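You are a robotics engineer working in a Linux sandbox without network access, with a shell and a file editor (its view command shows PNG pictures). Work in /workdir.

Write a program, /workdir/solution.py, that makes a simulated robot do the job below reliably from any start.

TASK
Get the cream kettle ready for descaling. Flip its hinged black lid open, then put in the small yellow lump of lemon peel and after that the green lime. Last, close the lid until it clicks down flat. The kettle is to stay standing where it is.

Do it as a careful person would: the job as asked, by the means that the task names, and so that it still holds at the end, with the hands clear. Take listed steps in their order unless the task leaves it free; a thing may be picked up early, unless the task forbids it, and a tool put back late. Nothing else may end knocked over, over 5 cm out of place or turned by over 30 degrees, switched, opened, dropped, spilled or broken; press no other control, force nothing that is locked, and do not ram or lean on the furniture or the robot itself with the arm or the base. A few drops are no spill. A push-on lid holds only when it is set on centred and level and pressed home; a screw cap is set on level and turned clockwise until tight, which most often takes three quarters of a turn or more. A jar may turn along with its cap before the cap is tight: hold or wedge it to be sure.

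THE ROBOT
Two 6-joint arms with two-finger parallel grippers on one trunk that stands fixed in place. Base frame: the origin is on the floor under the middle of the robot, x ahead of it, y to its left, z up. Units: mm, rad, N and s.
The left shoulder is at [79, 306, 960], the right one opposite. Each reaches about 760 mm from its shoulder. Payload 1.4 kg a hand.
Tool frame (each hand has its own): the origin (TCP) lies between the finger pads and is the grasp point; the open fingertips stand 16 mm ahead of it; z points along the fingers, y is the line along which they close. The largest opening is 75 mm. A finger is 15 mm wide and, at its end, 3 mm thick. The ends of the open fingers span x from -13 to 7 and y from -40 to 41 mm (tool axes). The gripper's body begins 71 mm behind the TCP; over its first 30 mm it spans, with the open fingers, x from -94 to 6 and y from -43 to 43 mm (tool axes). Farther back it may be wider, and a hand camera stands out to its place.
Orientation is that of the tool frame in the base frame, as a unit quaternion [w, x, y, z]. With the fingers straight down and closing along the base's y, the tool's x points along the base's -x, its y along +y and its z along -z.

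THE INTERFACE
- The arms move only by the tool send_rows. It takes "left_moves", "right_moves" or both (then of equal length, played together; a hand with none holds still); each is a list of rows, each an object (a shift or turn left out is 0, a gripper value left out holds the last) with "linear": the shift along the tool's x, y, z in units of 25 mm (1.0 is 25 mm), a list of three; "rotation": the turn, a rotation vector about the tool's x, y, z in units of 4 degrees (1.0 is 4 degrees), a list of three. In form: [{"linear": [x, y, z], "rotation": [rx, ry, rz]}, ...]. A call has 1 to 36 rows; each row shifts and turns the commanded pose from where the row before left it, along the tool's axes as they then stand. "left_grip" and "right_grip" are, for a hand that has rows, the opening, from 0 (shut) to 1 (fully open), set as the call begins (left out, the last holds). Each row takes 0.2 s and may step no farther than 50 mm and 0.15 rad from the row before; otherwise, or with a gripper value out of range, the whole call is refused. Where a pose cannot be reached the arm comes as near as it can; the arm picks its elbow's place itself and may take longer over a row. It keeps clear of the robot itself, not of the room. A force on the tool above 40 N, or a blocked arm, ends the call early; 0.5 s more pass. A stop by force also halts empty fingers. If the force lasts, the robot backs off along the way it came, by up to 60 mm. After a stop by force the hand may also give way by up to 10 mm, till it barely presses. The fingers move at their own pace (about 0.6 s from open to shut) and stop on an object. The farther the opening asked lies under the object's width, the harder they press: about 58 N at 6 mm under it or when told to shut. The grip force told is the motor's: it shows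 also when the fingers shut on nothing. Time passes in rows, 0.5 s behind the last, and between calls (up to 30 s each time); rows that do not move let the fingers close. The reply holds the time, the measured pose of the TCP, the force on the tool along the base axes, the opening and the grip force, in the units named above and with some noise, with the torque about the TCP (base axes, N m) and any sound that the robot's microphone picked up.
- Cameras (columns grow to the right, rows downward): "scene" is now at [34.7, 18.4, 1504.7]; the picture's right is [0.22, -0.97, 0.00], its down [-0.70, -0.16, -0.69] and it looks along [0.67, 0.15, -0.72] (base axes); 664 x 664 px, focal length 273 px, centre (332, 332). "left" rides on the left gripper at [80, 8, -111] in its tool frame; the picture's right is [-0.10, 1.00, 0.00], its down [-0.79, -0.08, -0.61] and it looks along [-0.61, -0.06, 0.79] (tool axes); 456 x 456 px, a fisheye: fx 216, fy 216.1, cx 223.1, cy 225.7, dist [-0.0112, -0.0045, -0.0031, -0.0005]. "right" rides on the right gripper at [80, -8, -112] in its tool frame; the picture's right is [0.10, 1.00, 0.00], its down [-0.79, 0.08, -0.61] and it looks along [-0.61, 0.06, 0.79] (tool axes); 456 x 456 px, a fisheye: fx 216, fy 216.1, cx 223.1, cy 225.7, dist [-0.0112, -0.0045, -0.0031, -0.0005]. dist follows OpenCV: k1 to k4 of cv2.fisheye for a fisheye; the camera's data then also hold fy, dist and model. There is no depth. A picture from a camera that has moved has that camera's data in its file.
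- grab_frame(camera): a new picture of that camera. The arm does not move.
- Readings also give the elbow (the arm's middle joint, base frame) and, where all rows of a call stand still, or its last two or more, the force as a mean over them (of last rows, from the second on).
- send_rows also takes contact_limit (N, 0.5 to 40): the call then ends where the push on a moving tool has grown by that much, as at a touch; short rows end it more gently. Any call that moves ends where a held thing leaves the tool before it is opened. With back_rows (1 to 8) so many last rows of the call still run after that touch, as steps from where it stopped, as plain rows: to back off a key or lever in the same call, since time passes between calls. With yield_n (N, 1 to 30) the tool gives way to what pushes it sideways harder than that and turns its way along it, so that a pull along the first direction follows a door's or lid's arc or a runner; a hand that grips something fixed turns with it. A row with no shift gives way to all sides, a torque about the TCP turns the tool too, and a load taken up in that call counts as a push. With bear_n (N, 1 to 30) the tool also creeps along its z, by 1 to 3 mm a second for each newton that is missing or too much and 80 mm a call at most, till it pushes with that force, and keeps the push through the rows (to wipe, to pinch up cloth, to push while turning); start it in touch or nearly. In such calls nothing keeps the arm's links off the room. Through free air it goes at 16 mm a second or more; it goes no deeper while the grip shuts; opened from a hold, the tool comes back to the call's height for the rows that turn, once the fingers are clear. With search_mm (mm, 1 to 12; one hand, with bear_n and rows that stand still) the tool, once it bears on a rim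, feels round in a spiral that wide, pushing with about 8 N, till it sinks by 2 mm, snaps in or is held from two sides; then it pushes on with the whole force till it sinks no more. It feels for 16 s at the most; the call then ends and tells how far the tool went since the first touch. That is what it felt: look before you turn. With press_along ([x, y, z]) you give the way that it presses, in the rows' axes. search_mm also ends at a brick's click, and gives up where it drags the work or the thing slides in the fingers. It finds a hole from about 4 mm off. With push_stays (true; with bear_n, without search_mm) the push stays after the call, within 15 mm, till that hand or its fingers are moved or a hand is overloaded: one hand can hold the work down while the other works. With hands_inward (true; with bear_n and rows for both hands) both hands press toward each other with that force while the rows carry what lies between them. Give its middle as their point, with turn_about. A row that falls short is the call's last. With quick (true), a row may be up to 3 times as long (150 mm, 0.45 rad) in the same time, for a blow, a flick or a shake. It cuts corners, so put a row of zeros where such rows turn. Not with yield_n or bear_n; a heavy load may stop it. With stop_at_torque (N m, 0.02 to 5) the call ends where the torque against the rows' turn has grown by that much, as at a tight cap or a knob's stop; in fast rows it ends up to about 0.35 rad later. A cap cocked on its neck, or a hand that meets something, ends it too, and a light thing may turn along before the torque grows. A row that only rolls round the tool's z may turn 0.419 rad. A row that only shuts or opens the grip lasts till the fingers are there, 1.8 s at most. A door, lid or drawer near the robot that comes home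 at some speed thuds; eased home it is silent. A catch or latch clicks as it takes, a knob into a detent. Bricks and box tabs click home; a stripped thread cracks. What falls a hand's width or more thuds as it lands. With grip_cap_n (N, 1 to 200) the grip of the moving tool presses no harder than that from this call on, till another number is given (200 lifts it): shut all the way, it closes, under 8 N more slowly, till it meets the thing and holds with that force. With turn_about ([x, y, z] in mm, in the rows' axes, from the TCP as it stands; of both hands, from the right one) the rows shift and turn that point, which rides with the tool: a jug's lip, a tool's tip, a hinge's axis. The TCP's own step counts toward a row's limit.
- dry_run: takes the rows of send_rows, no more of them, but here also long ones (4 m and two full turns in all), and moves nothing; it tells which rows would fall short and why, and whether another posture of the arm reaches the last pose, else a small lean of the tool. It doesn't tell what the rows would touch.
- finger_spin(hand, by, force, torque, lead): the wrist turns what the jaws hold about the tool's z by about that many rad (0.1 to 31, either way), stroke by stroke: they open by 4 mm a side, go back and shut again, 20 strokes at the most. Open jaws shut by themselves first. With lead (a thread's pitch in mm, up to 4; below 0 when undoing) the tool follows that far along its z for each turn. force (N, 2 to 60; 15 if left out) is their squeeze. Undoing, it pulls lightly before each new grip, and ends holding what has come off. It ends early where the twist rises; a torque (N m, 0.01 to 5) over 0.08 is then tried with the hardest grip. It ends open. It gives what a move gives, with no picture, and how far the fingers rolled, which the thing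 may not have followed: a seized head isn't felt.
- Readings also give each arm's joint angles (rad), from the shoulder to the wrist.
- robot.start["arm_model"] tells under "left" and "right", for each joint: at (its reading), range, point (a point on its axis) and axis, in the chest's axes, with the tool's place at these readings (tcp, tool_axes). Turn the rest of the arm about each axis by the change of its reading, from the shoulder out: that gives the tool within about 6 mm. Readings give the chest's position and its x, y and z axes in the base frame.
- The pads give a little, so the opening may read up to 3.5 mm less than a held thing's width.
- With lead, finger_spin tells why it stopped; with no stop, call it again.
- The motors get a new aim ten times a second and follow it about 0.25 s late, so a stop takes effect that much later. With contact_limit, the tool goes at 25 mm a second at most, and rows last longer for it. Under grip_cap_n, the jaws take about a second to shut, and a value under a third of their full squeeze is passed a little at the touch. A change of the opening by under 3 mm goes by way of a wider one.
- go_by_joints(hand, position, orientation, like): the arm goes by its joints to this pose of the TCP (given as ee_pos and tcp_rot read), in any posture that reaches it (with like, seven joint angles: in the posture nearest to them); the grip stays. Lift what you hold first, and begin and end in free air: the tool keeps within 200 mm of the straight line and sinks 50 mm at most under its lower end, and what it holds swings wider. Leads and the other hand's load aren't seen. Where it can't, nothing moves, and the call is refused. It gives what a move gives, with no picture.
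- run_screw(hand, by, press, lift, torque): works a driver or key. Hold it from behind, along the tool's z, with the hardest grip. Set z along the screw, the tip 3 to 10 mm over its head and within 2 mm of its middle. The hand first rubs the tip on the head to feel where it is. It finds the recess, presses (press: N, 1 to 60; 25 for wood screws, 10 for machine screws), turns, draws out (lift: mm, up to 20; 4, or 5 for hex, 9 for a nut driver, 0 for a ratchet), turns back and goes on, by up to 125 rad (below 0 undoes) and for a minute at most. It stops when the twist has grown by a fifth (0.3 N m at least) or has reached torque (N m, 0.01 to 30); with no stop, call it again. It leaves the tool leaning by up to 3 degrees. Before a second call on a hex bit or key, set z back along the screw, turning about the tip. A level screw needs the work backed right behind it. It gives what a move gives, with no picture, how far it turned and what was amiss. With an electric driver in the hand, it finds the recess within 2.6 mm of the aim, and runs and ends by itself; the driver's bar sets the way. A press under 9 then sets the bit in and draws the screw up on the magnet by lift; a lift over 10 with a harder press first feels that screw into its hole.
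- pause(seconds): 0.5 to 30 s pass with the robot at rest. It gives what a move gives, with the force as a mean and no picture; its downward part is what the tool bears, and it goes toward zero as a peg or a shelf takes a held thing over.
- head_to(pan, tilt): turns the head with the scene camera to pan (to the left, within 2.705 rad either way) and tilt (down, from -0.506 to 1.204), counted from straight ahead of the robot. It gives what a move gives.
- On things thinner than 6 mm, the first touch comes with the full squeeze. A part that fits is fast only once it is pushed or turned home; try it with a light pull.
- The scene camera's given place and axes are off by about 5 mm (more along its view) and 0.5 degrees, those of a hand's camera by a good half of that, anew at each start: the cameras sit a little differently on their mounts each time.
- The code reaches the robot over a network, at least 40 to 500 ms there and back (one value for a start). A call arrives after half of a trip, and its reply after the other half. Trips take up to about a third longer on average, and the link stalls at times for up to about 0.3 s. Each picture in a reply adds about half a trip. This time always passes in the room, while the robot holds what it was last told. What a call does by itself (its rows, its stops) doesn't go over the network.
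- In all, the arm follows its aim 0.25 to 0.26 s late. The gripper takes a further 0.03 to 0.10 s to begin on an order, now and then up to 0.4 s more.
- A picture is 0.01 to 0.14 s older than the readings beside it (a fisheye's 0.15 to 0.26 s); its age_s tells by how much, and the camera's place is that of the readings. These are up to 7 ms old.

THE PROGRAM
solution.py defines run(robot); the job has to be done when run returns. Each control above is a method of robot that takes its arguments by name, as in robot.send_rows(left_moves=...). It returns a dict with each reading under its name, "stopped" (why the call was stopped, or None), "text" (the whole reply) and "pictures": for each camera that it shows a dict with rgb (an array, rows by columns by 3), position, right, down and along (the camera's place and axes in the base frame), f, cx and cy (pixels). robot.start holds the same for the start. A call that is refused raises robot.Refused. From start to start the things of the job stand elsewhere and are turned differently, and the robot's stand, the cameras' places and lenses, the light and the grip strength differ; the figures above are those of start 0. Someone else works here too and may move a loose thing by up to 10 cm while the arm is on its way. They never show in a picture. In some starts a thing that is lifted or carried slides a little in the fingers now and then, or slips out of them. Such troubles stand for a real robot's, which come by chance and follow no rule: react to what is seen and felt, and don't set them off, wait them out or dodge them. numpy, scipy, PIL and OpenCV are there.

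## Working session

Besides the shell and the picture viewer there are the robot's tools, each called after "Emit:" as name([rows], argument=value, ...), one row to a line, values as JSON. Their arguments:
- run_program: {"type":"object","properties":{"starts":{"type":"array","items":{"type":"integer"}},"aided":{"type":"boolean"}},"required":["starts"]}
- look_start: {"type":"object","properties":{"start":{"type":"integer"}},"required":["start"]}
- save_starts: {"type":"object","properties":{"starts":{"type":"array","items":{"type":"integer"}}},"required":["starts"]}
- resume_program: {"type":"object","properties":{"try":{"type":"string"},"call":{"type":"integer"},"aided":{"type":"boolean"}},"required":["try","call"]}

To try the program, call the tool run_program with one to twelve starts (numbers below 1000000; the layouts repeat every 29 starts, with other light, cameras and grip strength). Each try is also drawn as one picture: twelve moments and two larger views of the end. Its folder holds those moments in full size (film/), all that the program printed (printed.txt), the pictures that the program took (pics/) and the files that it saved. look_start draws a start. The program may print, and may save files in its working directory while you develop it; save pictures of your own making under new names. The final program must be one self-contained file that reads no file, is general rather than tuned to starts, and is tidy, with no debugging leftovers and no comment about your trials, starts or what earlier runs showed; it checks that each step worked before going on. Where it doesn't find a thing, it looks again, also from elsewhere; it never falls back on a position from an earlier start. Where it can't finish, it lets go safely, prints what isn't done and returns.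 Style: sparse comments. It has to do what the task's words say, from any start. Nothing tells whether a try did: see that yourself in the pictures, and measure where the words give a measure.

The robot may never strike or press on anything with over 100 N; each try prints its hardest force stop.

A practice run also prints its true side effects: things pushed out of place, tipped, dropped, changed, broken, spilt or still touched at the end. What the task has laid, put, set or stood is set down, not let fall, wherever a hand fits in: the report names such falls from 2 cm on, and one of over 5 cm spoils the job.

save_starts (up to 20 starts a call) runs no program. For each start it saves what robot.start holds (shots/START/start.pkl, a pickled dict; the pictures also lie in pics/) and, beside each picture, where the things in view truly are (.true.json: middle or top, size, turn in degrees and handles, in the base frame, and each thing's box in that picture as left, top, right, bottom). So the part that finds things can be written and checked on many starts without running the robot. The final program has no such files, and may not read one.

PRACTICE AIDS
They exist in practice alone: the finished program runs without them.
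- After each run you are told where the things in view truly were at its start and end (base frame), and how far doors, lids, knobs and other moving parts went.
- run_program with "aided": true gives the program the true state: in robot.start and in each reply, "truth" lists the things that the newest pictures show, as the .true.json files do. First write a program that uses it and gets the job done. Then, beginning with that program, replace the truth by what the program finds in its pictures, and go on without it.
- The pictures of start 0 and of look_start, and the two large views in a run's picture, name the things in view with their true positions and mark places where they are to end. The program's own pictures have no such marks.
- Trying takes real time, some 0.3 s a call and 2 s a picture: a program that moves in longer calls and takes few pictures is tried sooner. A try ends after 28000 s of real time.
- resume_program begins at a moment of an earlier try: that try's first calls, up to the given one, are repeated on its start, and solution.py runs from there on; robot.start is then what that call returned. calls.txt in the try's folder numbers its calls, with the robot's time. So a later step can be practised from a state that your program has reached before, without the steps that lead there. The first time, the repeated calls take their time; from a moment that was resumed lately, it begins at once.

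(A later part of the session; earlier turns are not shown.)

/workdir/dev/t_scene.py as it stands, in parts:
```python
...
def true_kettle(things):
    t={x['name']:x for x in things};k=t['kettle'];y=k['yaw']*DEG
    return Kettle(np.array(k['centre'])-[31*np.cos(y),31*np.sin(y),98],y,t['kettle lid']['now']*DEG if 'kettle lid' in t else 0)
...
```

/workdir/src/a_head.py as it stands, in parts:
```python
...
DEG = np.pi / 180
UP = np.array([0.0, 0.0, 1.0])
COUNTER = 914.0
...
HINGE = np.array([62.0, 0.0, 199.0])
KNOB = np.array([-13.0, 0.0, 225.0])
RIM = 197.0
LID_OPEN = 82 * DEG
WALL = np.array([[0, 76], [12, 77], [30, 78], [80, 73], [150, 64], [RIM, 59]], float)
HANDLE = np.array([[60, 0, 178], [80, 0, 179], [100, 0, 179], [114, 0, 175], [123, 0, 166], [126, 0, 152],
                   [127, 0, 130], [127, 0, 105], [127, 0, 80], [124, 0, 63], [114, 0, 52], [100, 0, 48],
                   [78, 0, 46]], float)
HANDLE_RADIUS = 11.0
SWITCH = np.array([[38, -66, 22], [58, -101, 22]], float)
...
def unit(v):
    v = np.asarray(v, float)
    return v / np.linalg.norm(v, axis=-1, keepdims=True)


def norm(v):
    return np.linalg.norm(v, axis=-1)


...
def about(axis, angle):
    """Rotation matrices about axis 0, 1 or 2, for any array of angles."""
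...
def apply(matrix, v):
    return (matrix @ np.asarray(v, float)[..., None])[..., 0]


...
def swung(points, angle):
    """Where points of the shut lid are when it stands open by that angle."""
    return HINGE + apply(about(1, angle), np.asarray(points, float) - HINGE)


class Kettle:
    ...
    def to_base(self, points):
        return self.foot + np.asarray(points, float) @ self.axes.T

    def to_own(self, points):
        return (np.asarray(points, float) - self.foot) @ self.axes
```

View /workdir/dev/v.png

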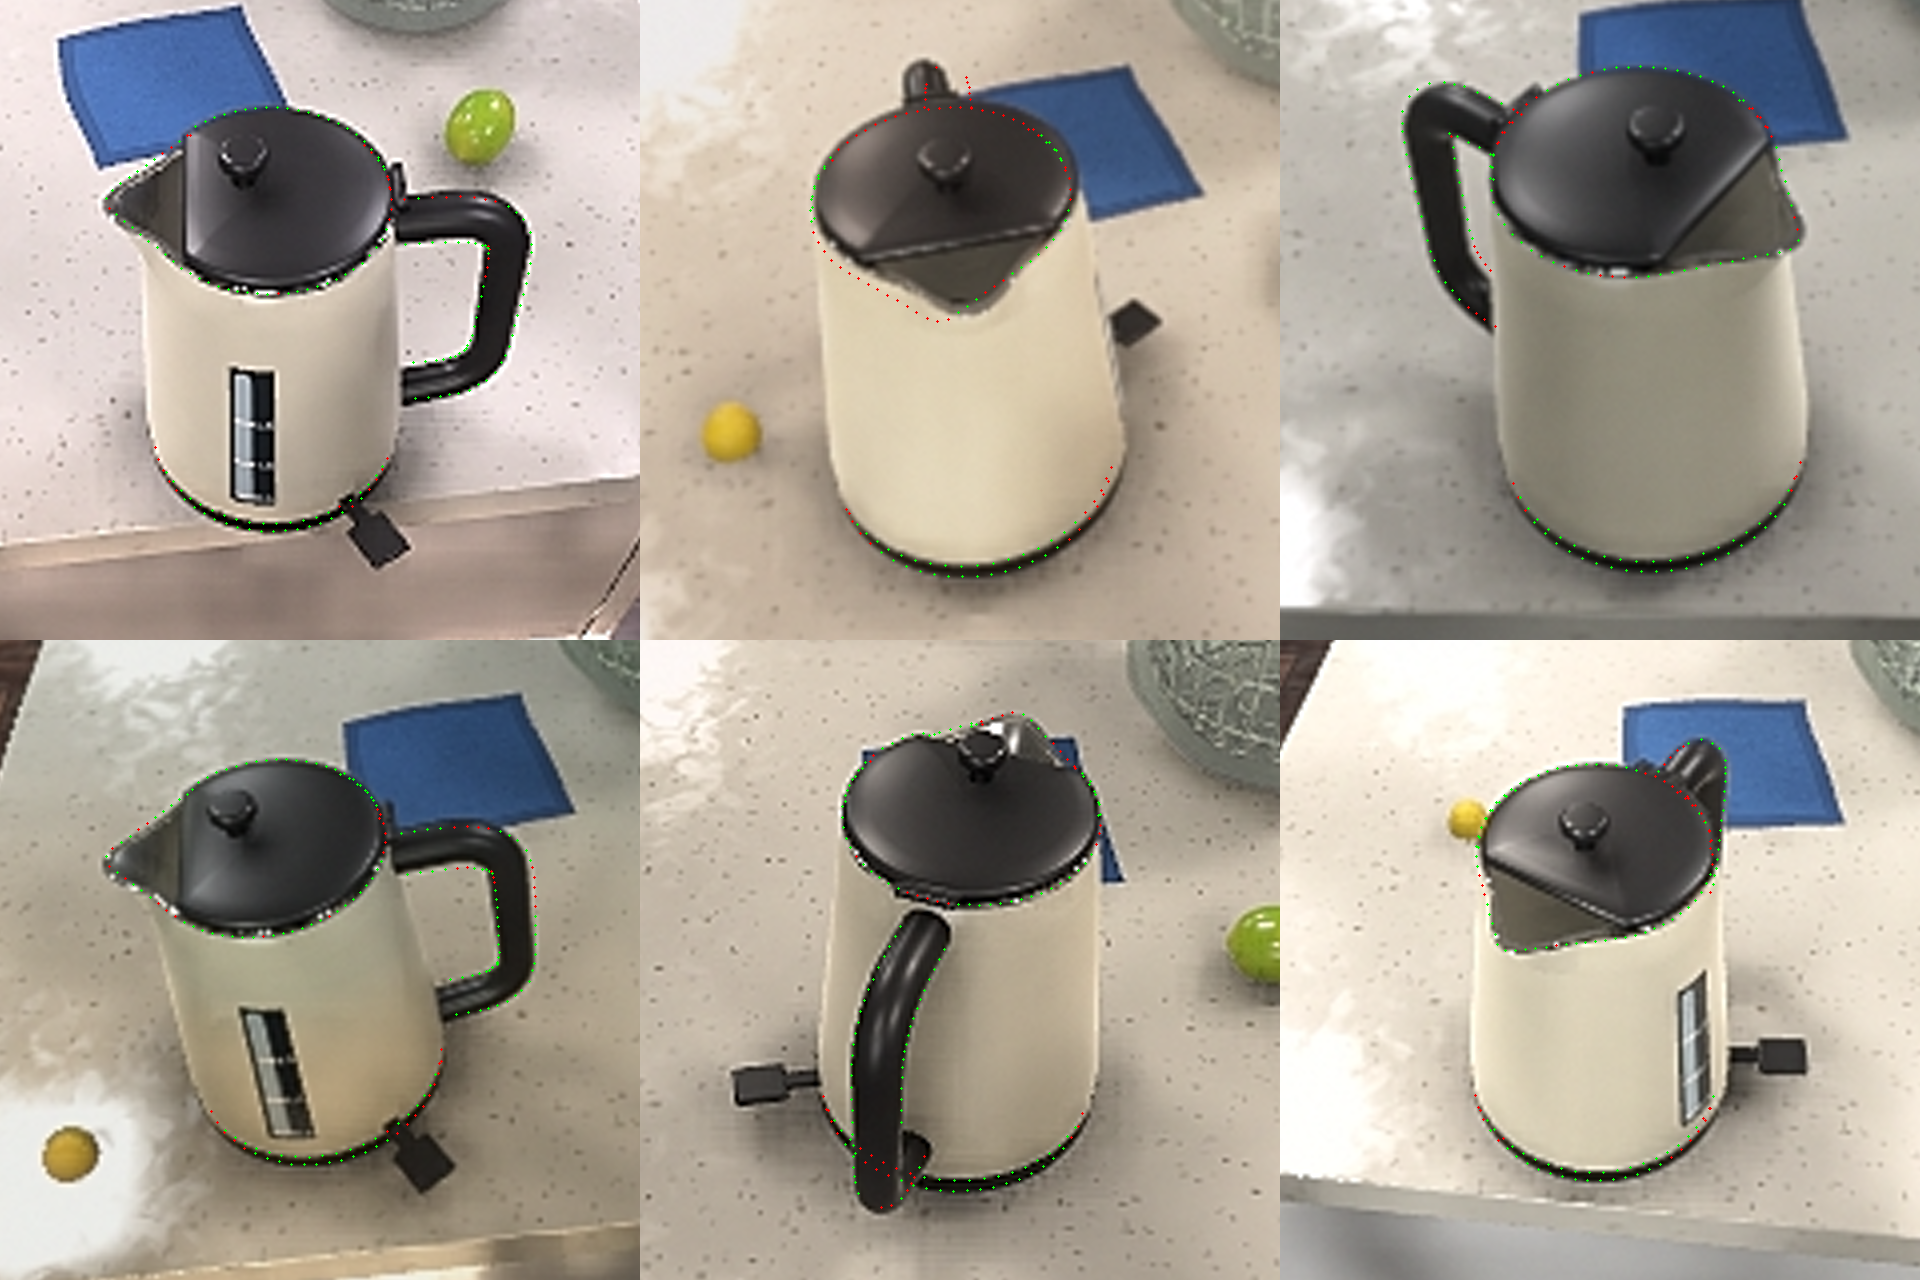

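```bash
cd /workdir; cat > src/c_plan.py <<'E'
# ---------------------------------------------------------------- the arm's geometry

SIDES = {"left": 1, "right": -1}
UPPER_ARM, FOREARM, FOREARM_BEND, WRIST_LINK = 264.0, np.hypot(245, 60), np.arctan2(60, 245), 74.0
WRIST_TO_TCP = np.array([44.0, 0.0, 166.3])
STRETCH = UPPER_ARM + FOREARM
# Joints: base, shoulder, elbow, wrist pitch, wrist yaw, roll. The yaw stays short of the wrist's singularity.
LOW = np.array([-1.7, -1.2, 0.0, -1.53, -1.40, -2.05])
HIGH = np.array([1.7, 2.05, 2.9, 1.53, 1.40, 2.05])
LEVEL = np.array([[0.0, 0.0, 1.0], [0.0, 1.0, 0.0], [-1.0, 0.0, 0.0]])
FULL_OPENING = 75.0
TIPS = 8


def aim(heading, pitch, roll=0.0):
    """Tool axes for fingers that point along a heading, pitched down, and close level unless rolled."""
    return about(2, heading) @ about(1, pitch) @ LEVEL @ about(2, roll)


def grid(*ranges):
    return [g.ravel() for g in np.meshgrid(*[np.asarray(r, float) for r in ranges], indexing="ij")]


def root(side):
    return np.array([60.0, 300.0 * SIDES[side], 960.0])


def forward(side, q):
    """The TCP, the tool's axes, and the points along the arm that its links are modelled round."""
    base = about(2, q[..., 0])

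    def link(length, angle):
        return length * (base[..., 0] * np.sin(angle)[..., None] + UP * np.cos(angle)[..., None])

    pitch = q[..., 1] + q[..., 2] + q[..., 3]
    elbow = root(side) + 20 * base[..., 0] + link(UPPER_ARM, q[..., 1])
    wrist = elbow + link(FOREARM, q[..., 1] + q[..., 2] - FOREARM_BEND)
    hub = wrist + link(WRIST_LINK, pitch)
    axes = base @ about(1, pitch - np.pi / 2) @ about(2, q[..., 4]) @ LEVEL @ about(2, q[..., 5])
    links = [elbow + (wrist - elbow) * t for t in (0, 0.25, 0.5, 0.75, 1)] + [hub + link(65, pitch - np.pi / 2)]
    return hub + apply(axes, WRIST_TO_TCP), axes, np.stack(links, -2)


def inverse(side, p, axes):
    """Joint angles, and the room left to the nearest limit (rad; 100 mm short of full stretch count as 1)."""
    hub = p - apply(axes, WRIST_TO_TCP) - root(side)
    heading = np.arctan2(hub[..., 1], hub[..., 0])
    local = about(2, -heading) @ axes
    yaw = np.arcsin(np.clip(local[..., 1, 2], -1, 1))
    pitch = (np.arctan2(local[..., 0, 2], local[..., 2, 2]) + 1) % (2 * np.pi) - 1
    roll = np.arctan2(local[..., 1, 0], local[..., 1, 1])
    out = norm(hub[..., :2]) - 20 - WRIST_LINK * np.sin(pitch)
    up = hub[..., 2] - WRIST_LINK * np.cos(pitch)
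    span = np.hypot(out, up)
    bend = np.arccos(np.clip((span ** 2 - UPPER_ARM ** 2 - FOREARM ** 2) / (2 * UPPER_ARM * FOREARM), -1, 1))
    shoulder = np.arctan2(out, up) - np.arctan2(FOREARM * np.sin(bend), UPPER_ARM + FOREARM * np.cos(bend))
    elbow = bend + FOREARM_BEND
    q = np.stack([heading, shoulder, elbow, pitch - shoulder - elbow, yaw, roll], -1)
    return q, np.minimum(np.minimum(q - LOW, HIGH - q).min(-1), (STRETCH - span) / 100)


def hand_balls(side, opening):
    """Balls (x, y, z, radius) in the tool frame: the fingertips first, the camera last."""
    finger = [(4, 1.5, 13, 3), (-5, 1.5, 13, 3), (3.5, 3, 3, 4), (-12, 3, 3, 4), (2, 5, -10, 6), (-22, 5, -10, 6),
              (0, 8, -25, 8.5), (-16, 8, -25, 8.5), (-32, 8, -25, 8.5), (-2, 11, -42, 11), (-26, 11, -42, 11),
              (-50, 11, -42, 11), (1, 19, -56, 10), (-25, 19, -56, 10), (-50, 19, -56, 10), (-72, 19, -56, 10)]
    balls = [(x, s * (opening / 2 + y), z, r) for x, y, z, r in finger for s in (1, -1)]
    balls += [(x, y, -66, 13) for x in (-4, -44, -82) for y in (-33, 0, 33)]
    balls += [(-44, 0, z, 33) for z in (-100, -135, -170)]
    balls += [(x, SIDES[side] * x / 10, -111, 7) for x in (0, 16, 32, 48, 64)] + [(84, SIDES[side] * 8, -113, 14)]
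    return np.array(balls, float)


def arm_balls(side, q, opening, load=None):
    """Centres and radii of balls that fill the hand, the forearm and what the hand carries."""
    p, axes, links = forward(side, q)
    hand = hand_balls(side, opening)
    if load is not None:
        hand = np.vstack([hand, load])
    centres = p[..., None, :] + hand[:, :3] @ np.swapaxes(axes, -1, -2)
    return np.concatenate([centres, links], -2), np.concatenate([hand[:, 3], [45, 40, 38, 38, 45, 45]])


# ---------------------------------------------------------------- what is in the way

def to_segment(points, a, b):
    a, b = np.asarray(a, float), np.asarray(b, float)
    t = np.clip((points - a) @ (b - a) / np.sum((b - a) ** 2), 0, 1)
    return norm(points - a - t[..., None] * (b - a))


def to_solid(sideways, upward):
    return np.hypot(np.maximum(sideways, 0), np.maximum(upward, 0)) + np.minimum(np.maximum(sideways, upward), 0)


def to_kettle(own, lid, knob=True):
    """Distance from points in the kettle's frame; lid is an angle for each set of points, or None for no lid."""
    wall = np.interp(own[..., 2], WALL[:, 0], WALL[:, 1])
    gaps = [to_solid(norm(own[..., :2]) - wall, own[..., 2] - RIM), to_segment(own, [-52, 0, 165], [-70, 0, 190]) - 10,
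            to_segment(own, *SWITCH) - 20]
    gaps += [to_segment(own, HANDLE[i], HANDLE[j]) - HANDLE_RADIUS - 2 for i, j in ((0, 3), (3, 5), (5, 9), (9, 12))]
    if lid is not None:
        shut = HINGE + (own - HINGE) @ about(1, lid)
        out = norm(shut[..., :2])
        top = 213 - 9 * np.minimum(out / 58, 1) ** 2
        gaps.append(to_solid(np.maximum(out - 58, -38 - shut[..., 0]), np.maximum(shut[..., 2] - top, 191 - shut[..., 2])))
        if knob:
            gaps.append(norm(shut - KNOB + [0, 0, 3]) - 12)
    return np.minimum.reduce(gaps)


class Room:
    def __init__(self):
        self.kettle = None
        self.things = {}
        self.posts = []
        self.arms = {}

    def gaps(self, side, q, opening, load=None, lid="as is", knob=True, skip=None, other=True):
        """Free distance round each ball of an arm in the postures q, the counter aside."""
        centres, radii = arm_balls(side, q, opening, load)
        gaps = np.full(centres.shape[:-1], 300.0)
        if self.kettle is not None:
            lid = self.kettle.lid if isinstance(lid, str) else lid
            gaps = np.minimum(gaps, to_kettle(self.kettle.to_own(centres), lid, knob))
        for name, thing in self.things.items():
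            if name != skip:
                gaps = np.minimum(gaps, norm(centres - thing.centre) - thing.size[0] / 2)
        for x, y, radius, top in self.posts:
            gaps = np.minimum(gaps, to_solid(norm(centres[..., :2] - [x, y]) - radius, centres[..., 2] - top))
        gaps = np.minimum(gaps, norm(centres[..., :2]) - 110)
        for arm in self.arms.values():
            if other and arm.side != side and not arm.parked:
                gaps = np.minimum(gaps, to_balls(centres, *arm.balls()))
        return gaps - radii, centres[..., 2] - radii - COUNTER

    def gap(self, *args, **options):
        return np.minimum(*self.gaps(*args, **options))


def to_balls(points, centres, radii):
    squares = np.sum(points ** 2, -1)[..., None] + np.sum(centres ** 2, -1) - 2 * points @ centres.T
    return (np.sqrt(np.maximum(squares, 0)) - radii).min(-1)


def strain(slack, gap):
    """The cost of coming near a joint's limit or an obstacle."""
    return 6 * np.exp(-np.maximum(slack, -0.3) / 0.07) + 8 * np.exp(-np.maximum(gap, -30) / 7)


class Plan:
    def __init__(self, cost=np.inf, **parts):
        self.cost = cost
        self.__dict__.update(parts)


def cheapest(plans):
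    return min(list(plans) + [Plan()], key=lambda plan: plan.cost)


def rank(side, p, axes, cost, gap_of, least_slack=0.03, least_gap=2.0):
    """Adds the strain to the cost of each sequence of poses; it is infinite where the arm can't go."""
    q, slack = inverse(side, p, axes)
    slack = slack.min(1)
    rough = np.where(slack > least_slack, cost + strain(slack, 300.0), np.inf)
    total = np.full(len(cost), np.inf)
    order = np.argsort(rough)
    for rows in np.array_split(order, len(order) // 250 + 1):
        rows = rows[rough[rows] < total.min() + 0.5]
        if len(rows) == 0:
            break
        gap = gap_of(q[rows])
        total[rows] = np.where(gap > least_gap, cost[rows] + strain(slack[rows], gap), np.inf)
    return total


def plan_route(room, side, start, end, opening, load):
    """Postures from start to end that keep clear of everything, or None."""
    rng = np.random.default_rng(0)
    ends = room.gap(side, np.array([start, end]), opening, load).min(-1)
    tucked = np.array([0, -0.45, 1.5, 0.9, 0, 0])
    for count, corners in ((1, 0), (120, 1), (240, 2)):
        share = np.linspace(0, 1, corners + 2)[:, None]
        way = np.tile(start + (end - start) * share, (count, 1, 1))
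        if corners:
            inner = way[:, 1:-1]
            inner[..., 1:4] += (tucked[1:4] - inner[..., 1:4]) * rng.uniform(0, 1, (count, corners, 1))
            inner += rng.normal(size=inner.shape) * [0.2, 0.15, 0.25, 0.25, 0.2, 0.2]
            way[:, 1:-1] = inner.clip(LOW + [0, 0, 0.7, 0.1, 0.1, 0.1], HIGH - 0.1)
        steps = np.linspace(0, 1, 40 // (corners + 1), endpoint=False)[:, None]
        q = np.concatenate([way[:, [i]] + (way[:, [i + 1]] - way[:, [i]]) * steps for i in range(corners + 1)]
                           + [way[:, -1:]], 1)
        p = forward(side, q)[0]
        gap = np.concatenate([room.gap(side, part, opening, load).min(-1) for part in np.array_split(q, count // 30 + 1)])
        wanted = np.minimum(np.minimum(ends[0] - 4 + 0.15 * norm(p - p[:, :1]), ends[1] - 4 + 0.15 * norm(p - p[:, -1:])), 40)
        lack = (wanted - gap).max(1)
        cost = norm(np.diff(way, axis=1)).sum(1) + 0.15 * np.maximum(lack, 0)
        safe = (lack <= 0) if corners < 2 else gap.min(1) > min(ends.min() - 4, 12)
        if safe.any():
            return way[np.argmin(np.where(safe, cost, np.inf))]
    return None


# ---------------------------------------------------------------- plans for the lid

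KNOB_IN_HAND = np.array([1.0, 0.0, 7.0])
KNOB_OPENING = 52.0
BACK_OFF = np.array([-18.0, 0.0, -65.0])
HANDOVER = 42 * DEG


def knob_poses(kettle, heading, first, last, end, angles):
    """Hand poses that hold the knob at these lid angles; the hand's pitch to the lid goes from first to last."""
    heading, first, last = (np.asarray(v, float)[..., None] for v in (heading, first, last))
    angles = np.asarray(angles, float)
    axes = kettle.axes @ about(1, angles) @ aim(heading, first + (last - first) * np.clip(angles / end, 0, 1))
    return kettle.to_base(swung(KNOB, angles)) - apply(axes, KNOB_IN_HAND), axes


def plan_knob(room, side, end, headings=np.arange(0, 360, 7.5)):
    """A hold on the knob that turns the lid between shut and the angle end."""
    heading, first, change = grid(np.asarray(headings) * DEG, np.arange(10, 46, 5) * DEG,
                                  np.array([-40, -30, -20, -10, 0, 15, 30, 45, 60, 75]) * DEG)
    heading, first, last = (v[first + change > -1e-6] for v in (heading, first, first + change))
    angles = np.array([0, 0.3, 0.65, 1.03, 0, 1]) * end
    p, axes = knob_poses(room.kettle, heading, first, last, end, angles)
    p[:, 4:] += apply(axes[:, 4:], BACK_OFF)

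    def gap_of(q):
        gap = room.gap(side, q, KNOB_OPENING, lid=angles, knob=False, other=False)
        return gap[..., 22:].min((1, 2))

    cost = rank(side, p, axes, 1.5 * np.abs(last - first) + 2 * (first - 25 * DEG) ** 2, gap_of)
    best = np.argmin(cost)
    return Plan(cost[best], side=side, hold=(heading[best], first[best], last[best], end))


def under_lid(angles, sideways=0.0):
    """The place on the lid's underside that a fingertip pushes or carries, in the kettle's frame."""
    return swung([HINGE[0] - 72, sideways, 196], angles)


PUSH_TIP = np.array([-4.0, 0.0, 16.0])


def push_poses(kettle, axes, sideways, angles):
    axes = np.repeat((kettle.axes @ axes)[..., None, :, :], len(angles), -3)
    return kettle.to_base(under_lid(np.asarray(angles, float), sideways)) - apply(axes, PUSH_TIP), axes


PUSH_START = HANDOVER - 14 * DEG


def plan_two_hands(room, lifter):
    """One hand lifts the lid half by its knob; the other then pushes it up from below."""
    pusher, sign = ("right", -1) if lifter == "left" else ("left", 1)
    plans = []
    for lift_heading in range(15, 91, 15):
        lift = plan_knob(room, lifter, HANDOVER, [sign * lift_heading])
        if lift.cost > 6:
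            continue
        p, axes = knob_poses(room.kettle, *lift.hold, [HANDOVER] * 2)
        p[1] += axes[1] @ BACK_OFF
        centres, radii = arm_balls(lifter, inverse(lifter, p, axes)[0], KNOB_OPENING)
        centres, radii = centres.reshape(-1, 3), np.tile(radii, 2)
        heading, pitch, roll = grid(np.arange(-65, 26, 10) * sign * DEG, np.arange(0, 26, 5) * DEG,
                                    np.arange(-60, 61, 20) * DEG)
        turned = aim(heading, pitch, roll)
        angles = np.array([PUSH_START, PUSH_START, HANDOVER, 62 * DEG, 86 * DEG])
        p, axes = push_poses(room.kettle, turned, sign * 12, angles)
        p[:, 0] -= 75 * axes[:, 0, :, 2]

        def gap_of(q):
            free = room.gap(pusher, q, 0, lid=None, other=False).min((1, 2))
            lid = room.gap(pusher, q, 0, lid=np.maximum(angles, HANDOVER), other=False)[..., 18:].min((1, 2))
            balls, sizes = arm_balls(pusher, q[:, :3], 0)
            apart = (to_balls(balls, centres, radii) - sizes)[..., 12:].min((1, 2))
            return np.minimum(np.minimum(free, lid + 8), apart - 15)

        cost = rank(pusher, p, axes, 0.4 * np.abs(roll) + 0.4 * np.abs(heading), gap_of)
        best = np.argmin(cost)
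        plans.append(Plan(lift.cost + cost[best], lift=lift, side=pusher, axes=turned[best], sideways=sign * 12))
    return cheapest(plans)


def hook_poses(kettle, heading, pitch):
    """The open fingers go round the standing lid's side edge; the far one tips it, the near one lets it down."""
    heading, pitch = np.broadcast_arrays(heading, pitch)
    axes = aim(heading, pitch)
    ahead, sign = axes[..., 2], np.sign(heading)[..., None]
    inward = axes[..., 1] * sign
    edge = swung([0, 0, 202], kettle.lid) - sign * [0, 58, 0]
    depth = np.minimum(FULL_OPENING * np.tan(np.abs(heading)) - 24 / np.cos(heading), 42)[..., None]
    round_edge = edge + inward * (FULL_OPENING / 2 - 10) + ahead * (depth - 16)
    near_tip = inward * FULL_OPENING / 2 + ahead * 16 - 7 * axes[..., 0]
    level = [1, 0, 1]
    way = [round_edge - 85 * ahead, round_edge, round_edge - [38, 0, 0]]
    way += [(under_lid(a * DEG) - near_tip) * level + round_edge * [0, 1, 0] for a in (44, 34, 25)]
    way += [way[-1] - [28, 0, 0] - 45 * ahead * [1, 1, 0]]
    return kettle.to_base(np.stack(way, -2)), np.repeat((kettle.axes @ axes)[..., None, :, :], len(way), -3)


def plan_hook(room, side):
    heading, pitch = grid(np.array([-60, -55, -50, -45, -40, 40, 45, 50, 55, 60]) * DEG, np.array([3, 8, 13]) * DEG)
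    p, axes = hook_poses(room.kettle, heading, pitch)

    def gap_of(q):
        return room.gap(side, q, FULL_OPENING, lid=None, other=False).min((1, 2))

    cost = rank(side, p, axes, 2 * np.abs(np.abs(heading) - 50 * DEG), gap_of)
    best = np.argmin(cost)
    return Plan(cost[best], side=side, hook=(heading[best], pitch[best]))


def plan_press(room, side):
    """Shut fingers that come down on the knob."""
    heading, pitch = grid(np.arange(-80, 81, 10) * DEG, np.arange(10, 46, 5) * DEG)
    axes = np.repeat(aim(heading, pitch)[:, None], 2, 1)
    p = room.kettle.to_base(KNOB + [[0, 0, 45], [0, 0, 4]]) - apply(axes, [7, 0, 13])

    def gap_of(q):
        return room.gap(side, q, 10, lid=0.0, knob=False, other=False)[..., 22:].min((1, 2))

    cost = rank(side, p, axes, (pitch - 25 * DEG) ** 2, gap_of)
    best = np.argmin(cost)
    return Plan(cost[best], side=side, p=p[best], axes=axes[best, 0])


# ---------------------------------------------------------------- plans for the fruit

def grasp_point(thing, axes, depth, opening):
    """The TCP that has the fruit between the pads, raised as far as the fingertips must clear the counter."""
    p = thing.centre - apply(axes, np.stack(np.broadcast_arrays(-1.0, 0.0, depth), -1))
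    corners = np.array([(7, s * (opening / 2 + 3), 16) for s in (1, -1)] + [(-8, s * (opening / 2 + 3), 16) for s in (1, -1)])
    lowest = (axes[..., 2, :] @ corners.T).min(-1) + p[..., 2]
    return p + UP * np.maximum(thing.centre[2] - thing.size[2] / 2 + 1.5 - lowest, 0)[..., None]


def hover_over(p, axes):
    return p - 60 * axes[..., 2] + 12 * UP


def plan_pick(room, side, name):
    thing = room.things[name]
    toward = np.arctan2(*(thing.centre - root(side))[1::-1])
    plans = []
    for spare in (22, 12):
        opening = min(thing.size[0] + spare, FULL_OPENING) if spare > 15 else thing.size[0] + spare / 2 + 3
        heading, pitch, roll, depth = grid(toward + np.array([-75, -60, -45, -30, -20, -10, 0, 10, 20, 30, 45, 60, 75]) * DEG,
                                           np.array([24, 27, 30, 33, 36, 39, 42, 46, 50, 56, 62, 70, 80]) * DEG,
                                           np.array([-60, -45, -35, -25, -15, 0, 15, 25, 35, 45, 60]) * DEG, [3, 9])
        axes = aim(heading, pitch, roll)
        p = grasp_point(thing, axes, depth, opening)
        held = apply(np.swapaxes(axes, -1, -2), thing.centre - p)
        closing = axes[:, :, 1]
        lengthwise = (closing[:, :2] @ [np.cos(thing.yaw), np.sin(thing.yaw)]) ** 2 * (thing.size[0] > thing.size[1] + 5)
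        cost = (6 * closing[:, 2] ** 2 + 0.5 * lengthwise + 0.8 * (pitch - 62 * DEG) ** 2 + 0.2 * (heading - toward) ** 2
                + 0.03 * np.maximum(held[:, 2] - 5, 0) ** 2 + 0.05 * np.maximum(held[:, 0] - 1, 0) ** 2 + 0.6 * (spare < 15))
        cost[(held[:, 0] > 7) | (held[:, 2] > 14)] = np.inf

        def gap_of(q):
            free, above = room.gaps(side, q, opening, skip=name, other=False)
            return np.minimum(free.min((1, 2)), above[..., 22:].min((1, 2)) + 2)

        way = np.stack([p, (p + hover_over(p, axes)) / 2, hover_over(p, axes)], 1)
        cost = rank(side, way, np.repeat(axes[:, None], 3, 1), cost, gap_of, least_slack=0.04)
        best = np.argmin(cost)
        plans.append(Plan(cost[best], side=side, axes=axes[best], depth=depth[best], opening=opening))
    return cheapest(plans)


def drop_poses(kettle, place, axes, held):
    """The way in: beside the mouth, over it and down to the place (kettle frame) where the fruit is let go."""
    end = kettle.to_base(place) - apply(axes, held)
    over = end + UP * np.maximum(RIM + 50 - place[..., 2:], 0)
    back = unit(axes[..., 2] * [1, 1, 0])
    way = np.stack([over - 100 * back + 10 * UP, over - 50 * back + 5 * UP, over, end], -2)
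    return way, np.repeat(axes[..., None, :, :], 4, -3)


def plan_drop(room, side, size, held):
    toward = np.arctan2(*(room.kettle.foot - root(side))[1::-1])
    heading, pitch, roll, height, x = grid(toward + np.arange(-70, 71, 10) * DEG, np.array([-10, 0, 8, 16, 24, 32, 40]) * DEG,
                                           np.array([-45, -25, 0, 25, 45]) * DEG, [18, 32, 50, 75, 105, 135],
                                           [-6, -14] if size[0] > 45 else [-6, -22])
    place = np.stack([x, 0 * x, RIM + height], -1)
    axes = aim(heading, pitch, roll)
    opening = min(size[0] + 12, FULL_OPENING)

    def gap_of(q):
        gap = room.gap(side, q, opening, other=False).min((1, 2))
        return np.minimum(gap, room.gap(side, q[:, :3], 0, load=[*held, size[0] / 2], other=False)[..., -7].min(1))

    cost = rank(side, *drop_poses(room.kettle, place, axes, held), height / 45 + 2.5 * roll ** 2 - 0.03 * (x + 6), gap_of)
    best = np.argmin(cost)
    return Plan(cost[best], side=side, place=place[best], axes=axes[best], opening=opening)


E
cat > dev/t_plan.py <<'E'
exec(open('dev/t_scene.py').read().split("if __name__")[0]);exec(open('src/c_plan.py').read())
class Th:
    def __init__(s,t): s.centre=np.array(t['centre']);s.size=np.array(t['size']);s.yaw=t['yaw']*DEG
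def room_of(i):
    things=json.load(open(f'shots/{i}/pics/000_scene.true.json'))['things']
    r=Room();r.kettle=true_kettle(things);r.things={t['name']:Th(t) for t in things if t['name'] in('lime','lemon peel','carrot end')}
    return r
def ang(R): 
    M=R;h=np.arctan2(M[1,2],M[0,2]);p=-np.arcsin(M[2,2]);L=aim(h,p).T@R
    return np.round(np.degrees([h,p,np.arctan2(L[1,0],L[0,0])])).astype(int).tolist()
if __name__=='__main__':
  for i in map(int,sys.argv[1:]) if len(sys.argv)>1 else range(29):
    r=room_of(i);t0=time.time();s=f'{i} yaw {r.kettle.yaw/DEG:.0f} '
    a=cheapest(plan_knob(r,sd,LID_OPEN) for sd in SIDES)
    s+=f'knob {a.cost:.1f} '+(f'{a.side[0]} {np.round(np.array(a.hold[:3])/DEG).astype(int)}' if a.cost<99 else '')
    if a.cost>1.5:
        b=cheapest(plan_two_hands(r,sd) for sd in SIDES)
        s+=f' two {b.cost:.1f} '+(f'{b.lift.side[0]} {np.round(np.array(b.lift.hold[:3])/DEG).astype(int)} {ang(b.axes)}' if b.cost<99 else '')
    r.kettle.lid=LID_OPEN
    if a.cost>1.5:
        b=cheapest(plan_hook(r,sd) for sd in SIDES);s+=f' hook {b.cost:.1f} '+(f'{b.side[0]} {np.array(b.hook)/DEG}' if b.cost<99 else '')
    for n,sd in(('lemon peel','left'),('lime','right')):
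        b=plan_pick(r,sd,n);s+=f' | {b.cost:.1f} '+(f'{ang(b.axes)[1:]} {b.opening:.0f}' if b.cost<99 else '')
        b=plan_drop(r,sd,r.things[n].size,np.array([0,0,6.]));s+=f' drop {b.cost:.1f} '+(f'{ang(b.axes)} h{b.place[2]-RIM:.0f}' if b.cost<99 else '')
    print(s,f'{time.time()-t0:.0f}s')
E
python3 dev/t_plan.py
```

```text
0 yaw 90 knob 0.0 l [270  25  25] | 1.1 [42, 0] 54 drop 1.5 [11, 8, 0] h32 | 0.1 [62, 0] 75 drop 1.1 [52, 0, 0] h32 1s
1 yaw 81 knob 0.2 l [248  15  15] | 0.5 [46, 0] 54 drop 1.7 [2, 0, 0] h32 | 0.6 [46, 0] 75 drop 1.1 [44, 16, 0] h32 1s
2 yaw 90 knob 0.0 l [270  25  25] | 1.0 [42, 0] 54 drop 1.5 [11, 8, 0] h32 | 0.3 [46, 0] 75 drop 1.1 [52, 0, 0] h32 1s
3 yaw -94 knob 0.0 r [98 30 30] | 0.3 [62, 0] 54 drop 1.0 [-55, 8, 0] h32 | 0.2 [46, 0] 75 drop 3.2 [4, 16, 0] h135 1s
4 yaw 5 knob inf  two 2.6 l [-75  10   0] [5, 5, 60] hook 0.7 l [-50.  13.] | 0.6 [46, 0] 54 drop 1.0 [-24, 8, 0] h32 | 0.1 [50, 0] 75 drop 1.1 [35, 16, 0] h32 1s
5 yaw -4 knob inf  two 2.5 r [60 10  0] [-5, 5, -60] hook 0.7 r [50. 13.] | 0.4 [50, 0] 54 drop 1.0 [-56, 8, 0] h32 | 0.0 [62, 0] 75 drop 1.1 [15, 24, 0] h32 1s
6 yaw 57 knob 0.0 l [292  25  25] | 0.3 [62, 0] 54 drop 1.0 [-3, 8, 0] h32 | 0.9 [42, 0] 75 drop 1.1 [52, 16, 0] h32 1s
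7 yaw -136 knob 0.2 l [98 15 15] | 0.7 [46, 0] 54 drop 1.1 [-74, 0, 0] h32 | 0.7 [42, 15] 75 drop 4.3 [-4, 0, 0] h135 1s
8 yaw -150 knob 0.2 l [112  15  15] | 0.3 [62, 0] 54 drop 1.8 [-63, 0, 0] h32 | 0.9 [42, 0] 75 drop 5.3 [32, -10, 0] h135 1s
9 yaw 117 knob 0.1 l [255  25  25] | 0.3 [62, 0] 54 drop 3.1 [2, 16, 0] h135 | 0.3 [56, 0] 75 drop 1.2 [86, 16, 0] h32 1s
10 yaw 167 knob 0.2 r [248  15  15] | 0.4 [50, 0] 54 drop 3.4 [-33, 0, 0] h135 | 4.7 [30, -25] 75 drop 3.5 [56, 0, 0] h135 1s
11 yaw 154 knob 1.0 r [240  10  10] | 0.4 [50, 0] 54 drop 3.4 [-13, 0, 0] h135 | 0.2 [46, 0] 75 drop 4.0 [73, -10, 0] h32 1s
12 yaw -79 knob 0.0 r [90 25 25] | 0.4 [50, 0] 54 drop 1.0 [-47, 8, 0] h32 | 0.6 [46, 0] 75 drop 2.1 [-10, 8, 0] h32 1s
13 yaw -170 knob 0.1 l [112  20  20] | 0.6 [46, 0] 54 drop 3.2 [-47, 8, 0] h135 | 0.0 [62, 0] 75 drop 4.2 [66, -10, 0] h135 1s
14 yaw -86 knob 0.1 r [105  25  25] | 0.4 [50, 0] 54 drop 1.0 [-50, 8, 0] h32 | 0.0 [62, 0] 75 drop 3.5 [26, 8, 0] h135 1s
15 yaw -149 knob 1.3 l [112  10  10] | 0.4 [50, 0] 54 drop 2.1 [-64, -10, 0] h50 | 4.4 [30, -25] 75 drop 4.9 [2, 0, 0] h135 1s
16 yaw -7 knob inf  two 2.2 r [75 15  5] [-5, 5, -60] hook 0.7 r [50. 13.] | 0.5 [46, 0] 54 drop 1.0 [-28, 8, 0] h32 | 0.3 [62, 15] 75 drop 1.1 [25, 16, 0] h32 1s
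17 yaw 161 knob 0.1 r [255  25  25] | 0.3 [56, 0] 54 drop 3.9 [-45, 0, 0] h135 | 0.2 [70, 15] 75 drop 3.5 [48, 8, 0] h135 1s
18 yaw -150 knob 0.1 l [112  20  20] | inf  drop 3.2 [-34, 8, 0] h135 | inf  drop inf  1s
19 yaw 163 knob 0.1 r [255  25  25] | 0.3 [62, 0] 54 drop 3.3 [-54, 8, 0] h135 | 0.3 [50, 0] 75 drop 3.3 [63, 8, 0] h135 1s
20 yaw 114 knob 0.2 l [248  20  20] | 0.3 [62, 0] 54 drop 3.2 [-6, 8, 0] h135 | 0.5 [46, 0] 75 drop 1.3 [74, 16, 0] h32 1s
21 yaw -26 knob 0.4 r [82 15 15] | 0.5 [46, 0] 54 drop 1.0 [-53, 8, 0] h32 | 0.2 [46, 0] 75 drop 1.2 [13, 24, 0] h32 1s
22 yaw -2 knob inf  two inf  hook 0.8 r [50.  3.] | 0.4 [50, 0] 54 drop 1.0 [-15, 0, 0] h32 | 2.3 [36, 25] 75 drop 1.1 [22, 8, 0] h32 0s
23 yaw -88 knob 0.5 r [112  10  10] | 2.6 [39, 0] 54 drop 1.0 [-33, 8, 0] h32 | 4.2 [30, -25] 75 drop 2.8 [-14, -10, 0] h32 1s
24 yaw 3 knob inf  two 2.5 l [-60  10   0] [5, 5, 60] hook 0.7 l [-50.  13.] | 0.8 [46, 0] 54 drop 1.0 [-48, 8, 0] h32 | 0.3 [50, 15] 75 drop 1.1 [25, 16, 0] h32 2s
25 yaw 126 knob 0.0 r [292  25  25] | 5.3 [36, 15] 54 drop 3.3 [-30, 0, 0] h135 | 0.1 [56, 0] 75 drop 1.4 [59, 0, 0] h32 1s
26 yaw -89 knob 0.1 r [105  20  20] | 0.5 [46, 0] 54 drop 1.0 [-39, 8, 0] h32 | 0.2 [50, 0] 75 drop 3.5 [25, 0, 0] h135 1s
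27 yaw 55 knob 0.1 l [270  20  20] | 5.9 [36, 15] 41 drop 1.0 [0, 8, 0] h32 | 0.0 [56, 0] 75 drop 1.1 [42, 0, 0] h32 0s
28 yaw 86 knob 0.2 l [248  15  15] | 0.3 [56, 0] 54 drop 1.7 [5, 0, 0] h32 | 0.9 [39, -15] 75 drop 1.1 [56, 8, 0] h32 1s
```

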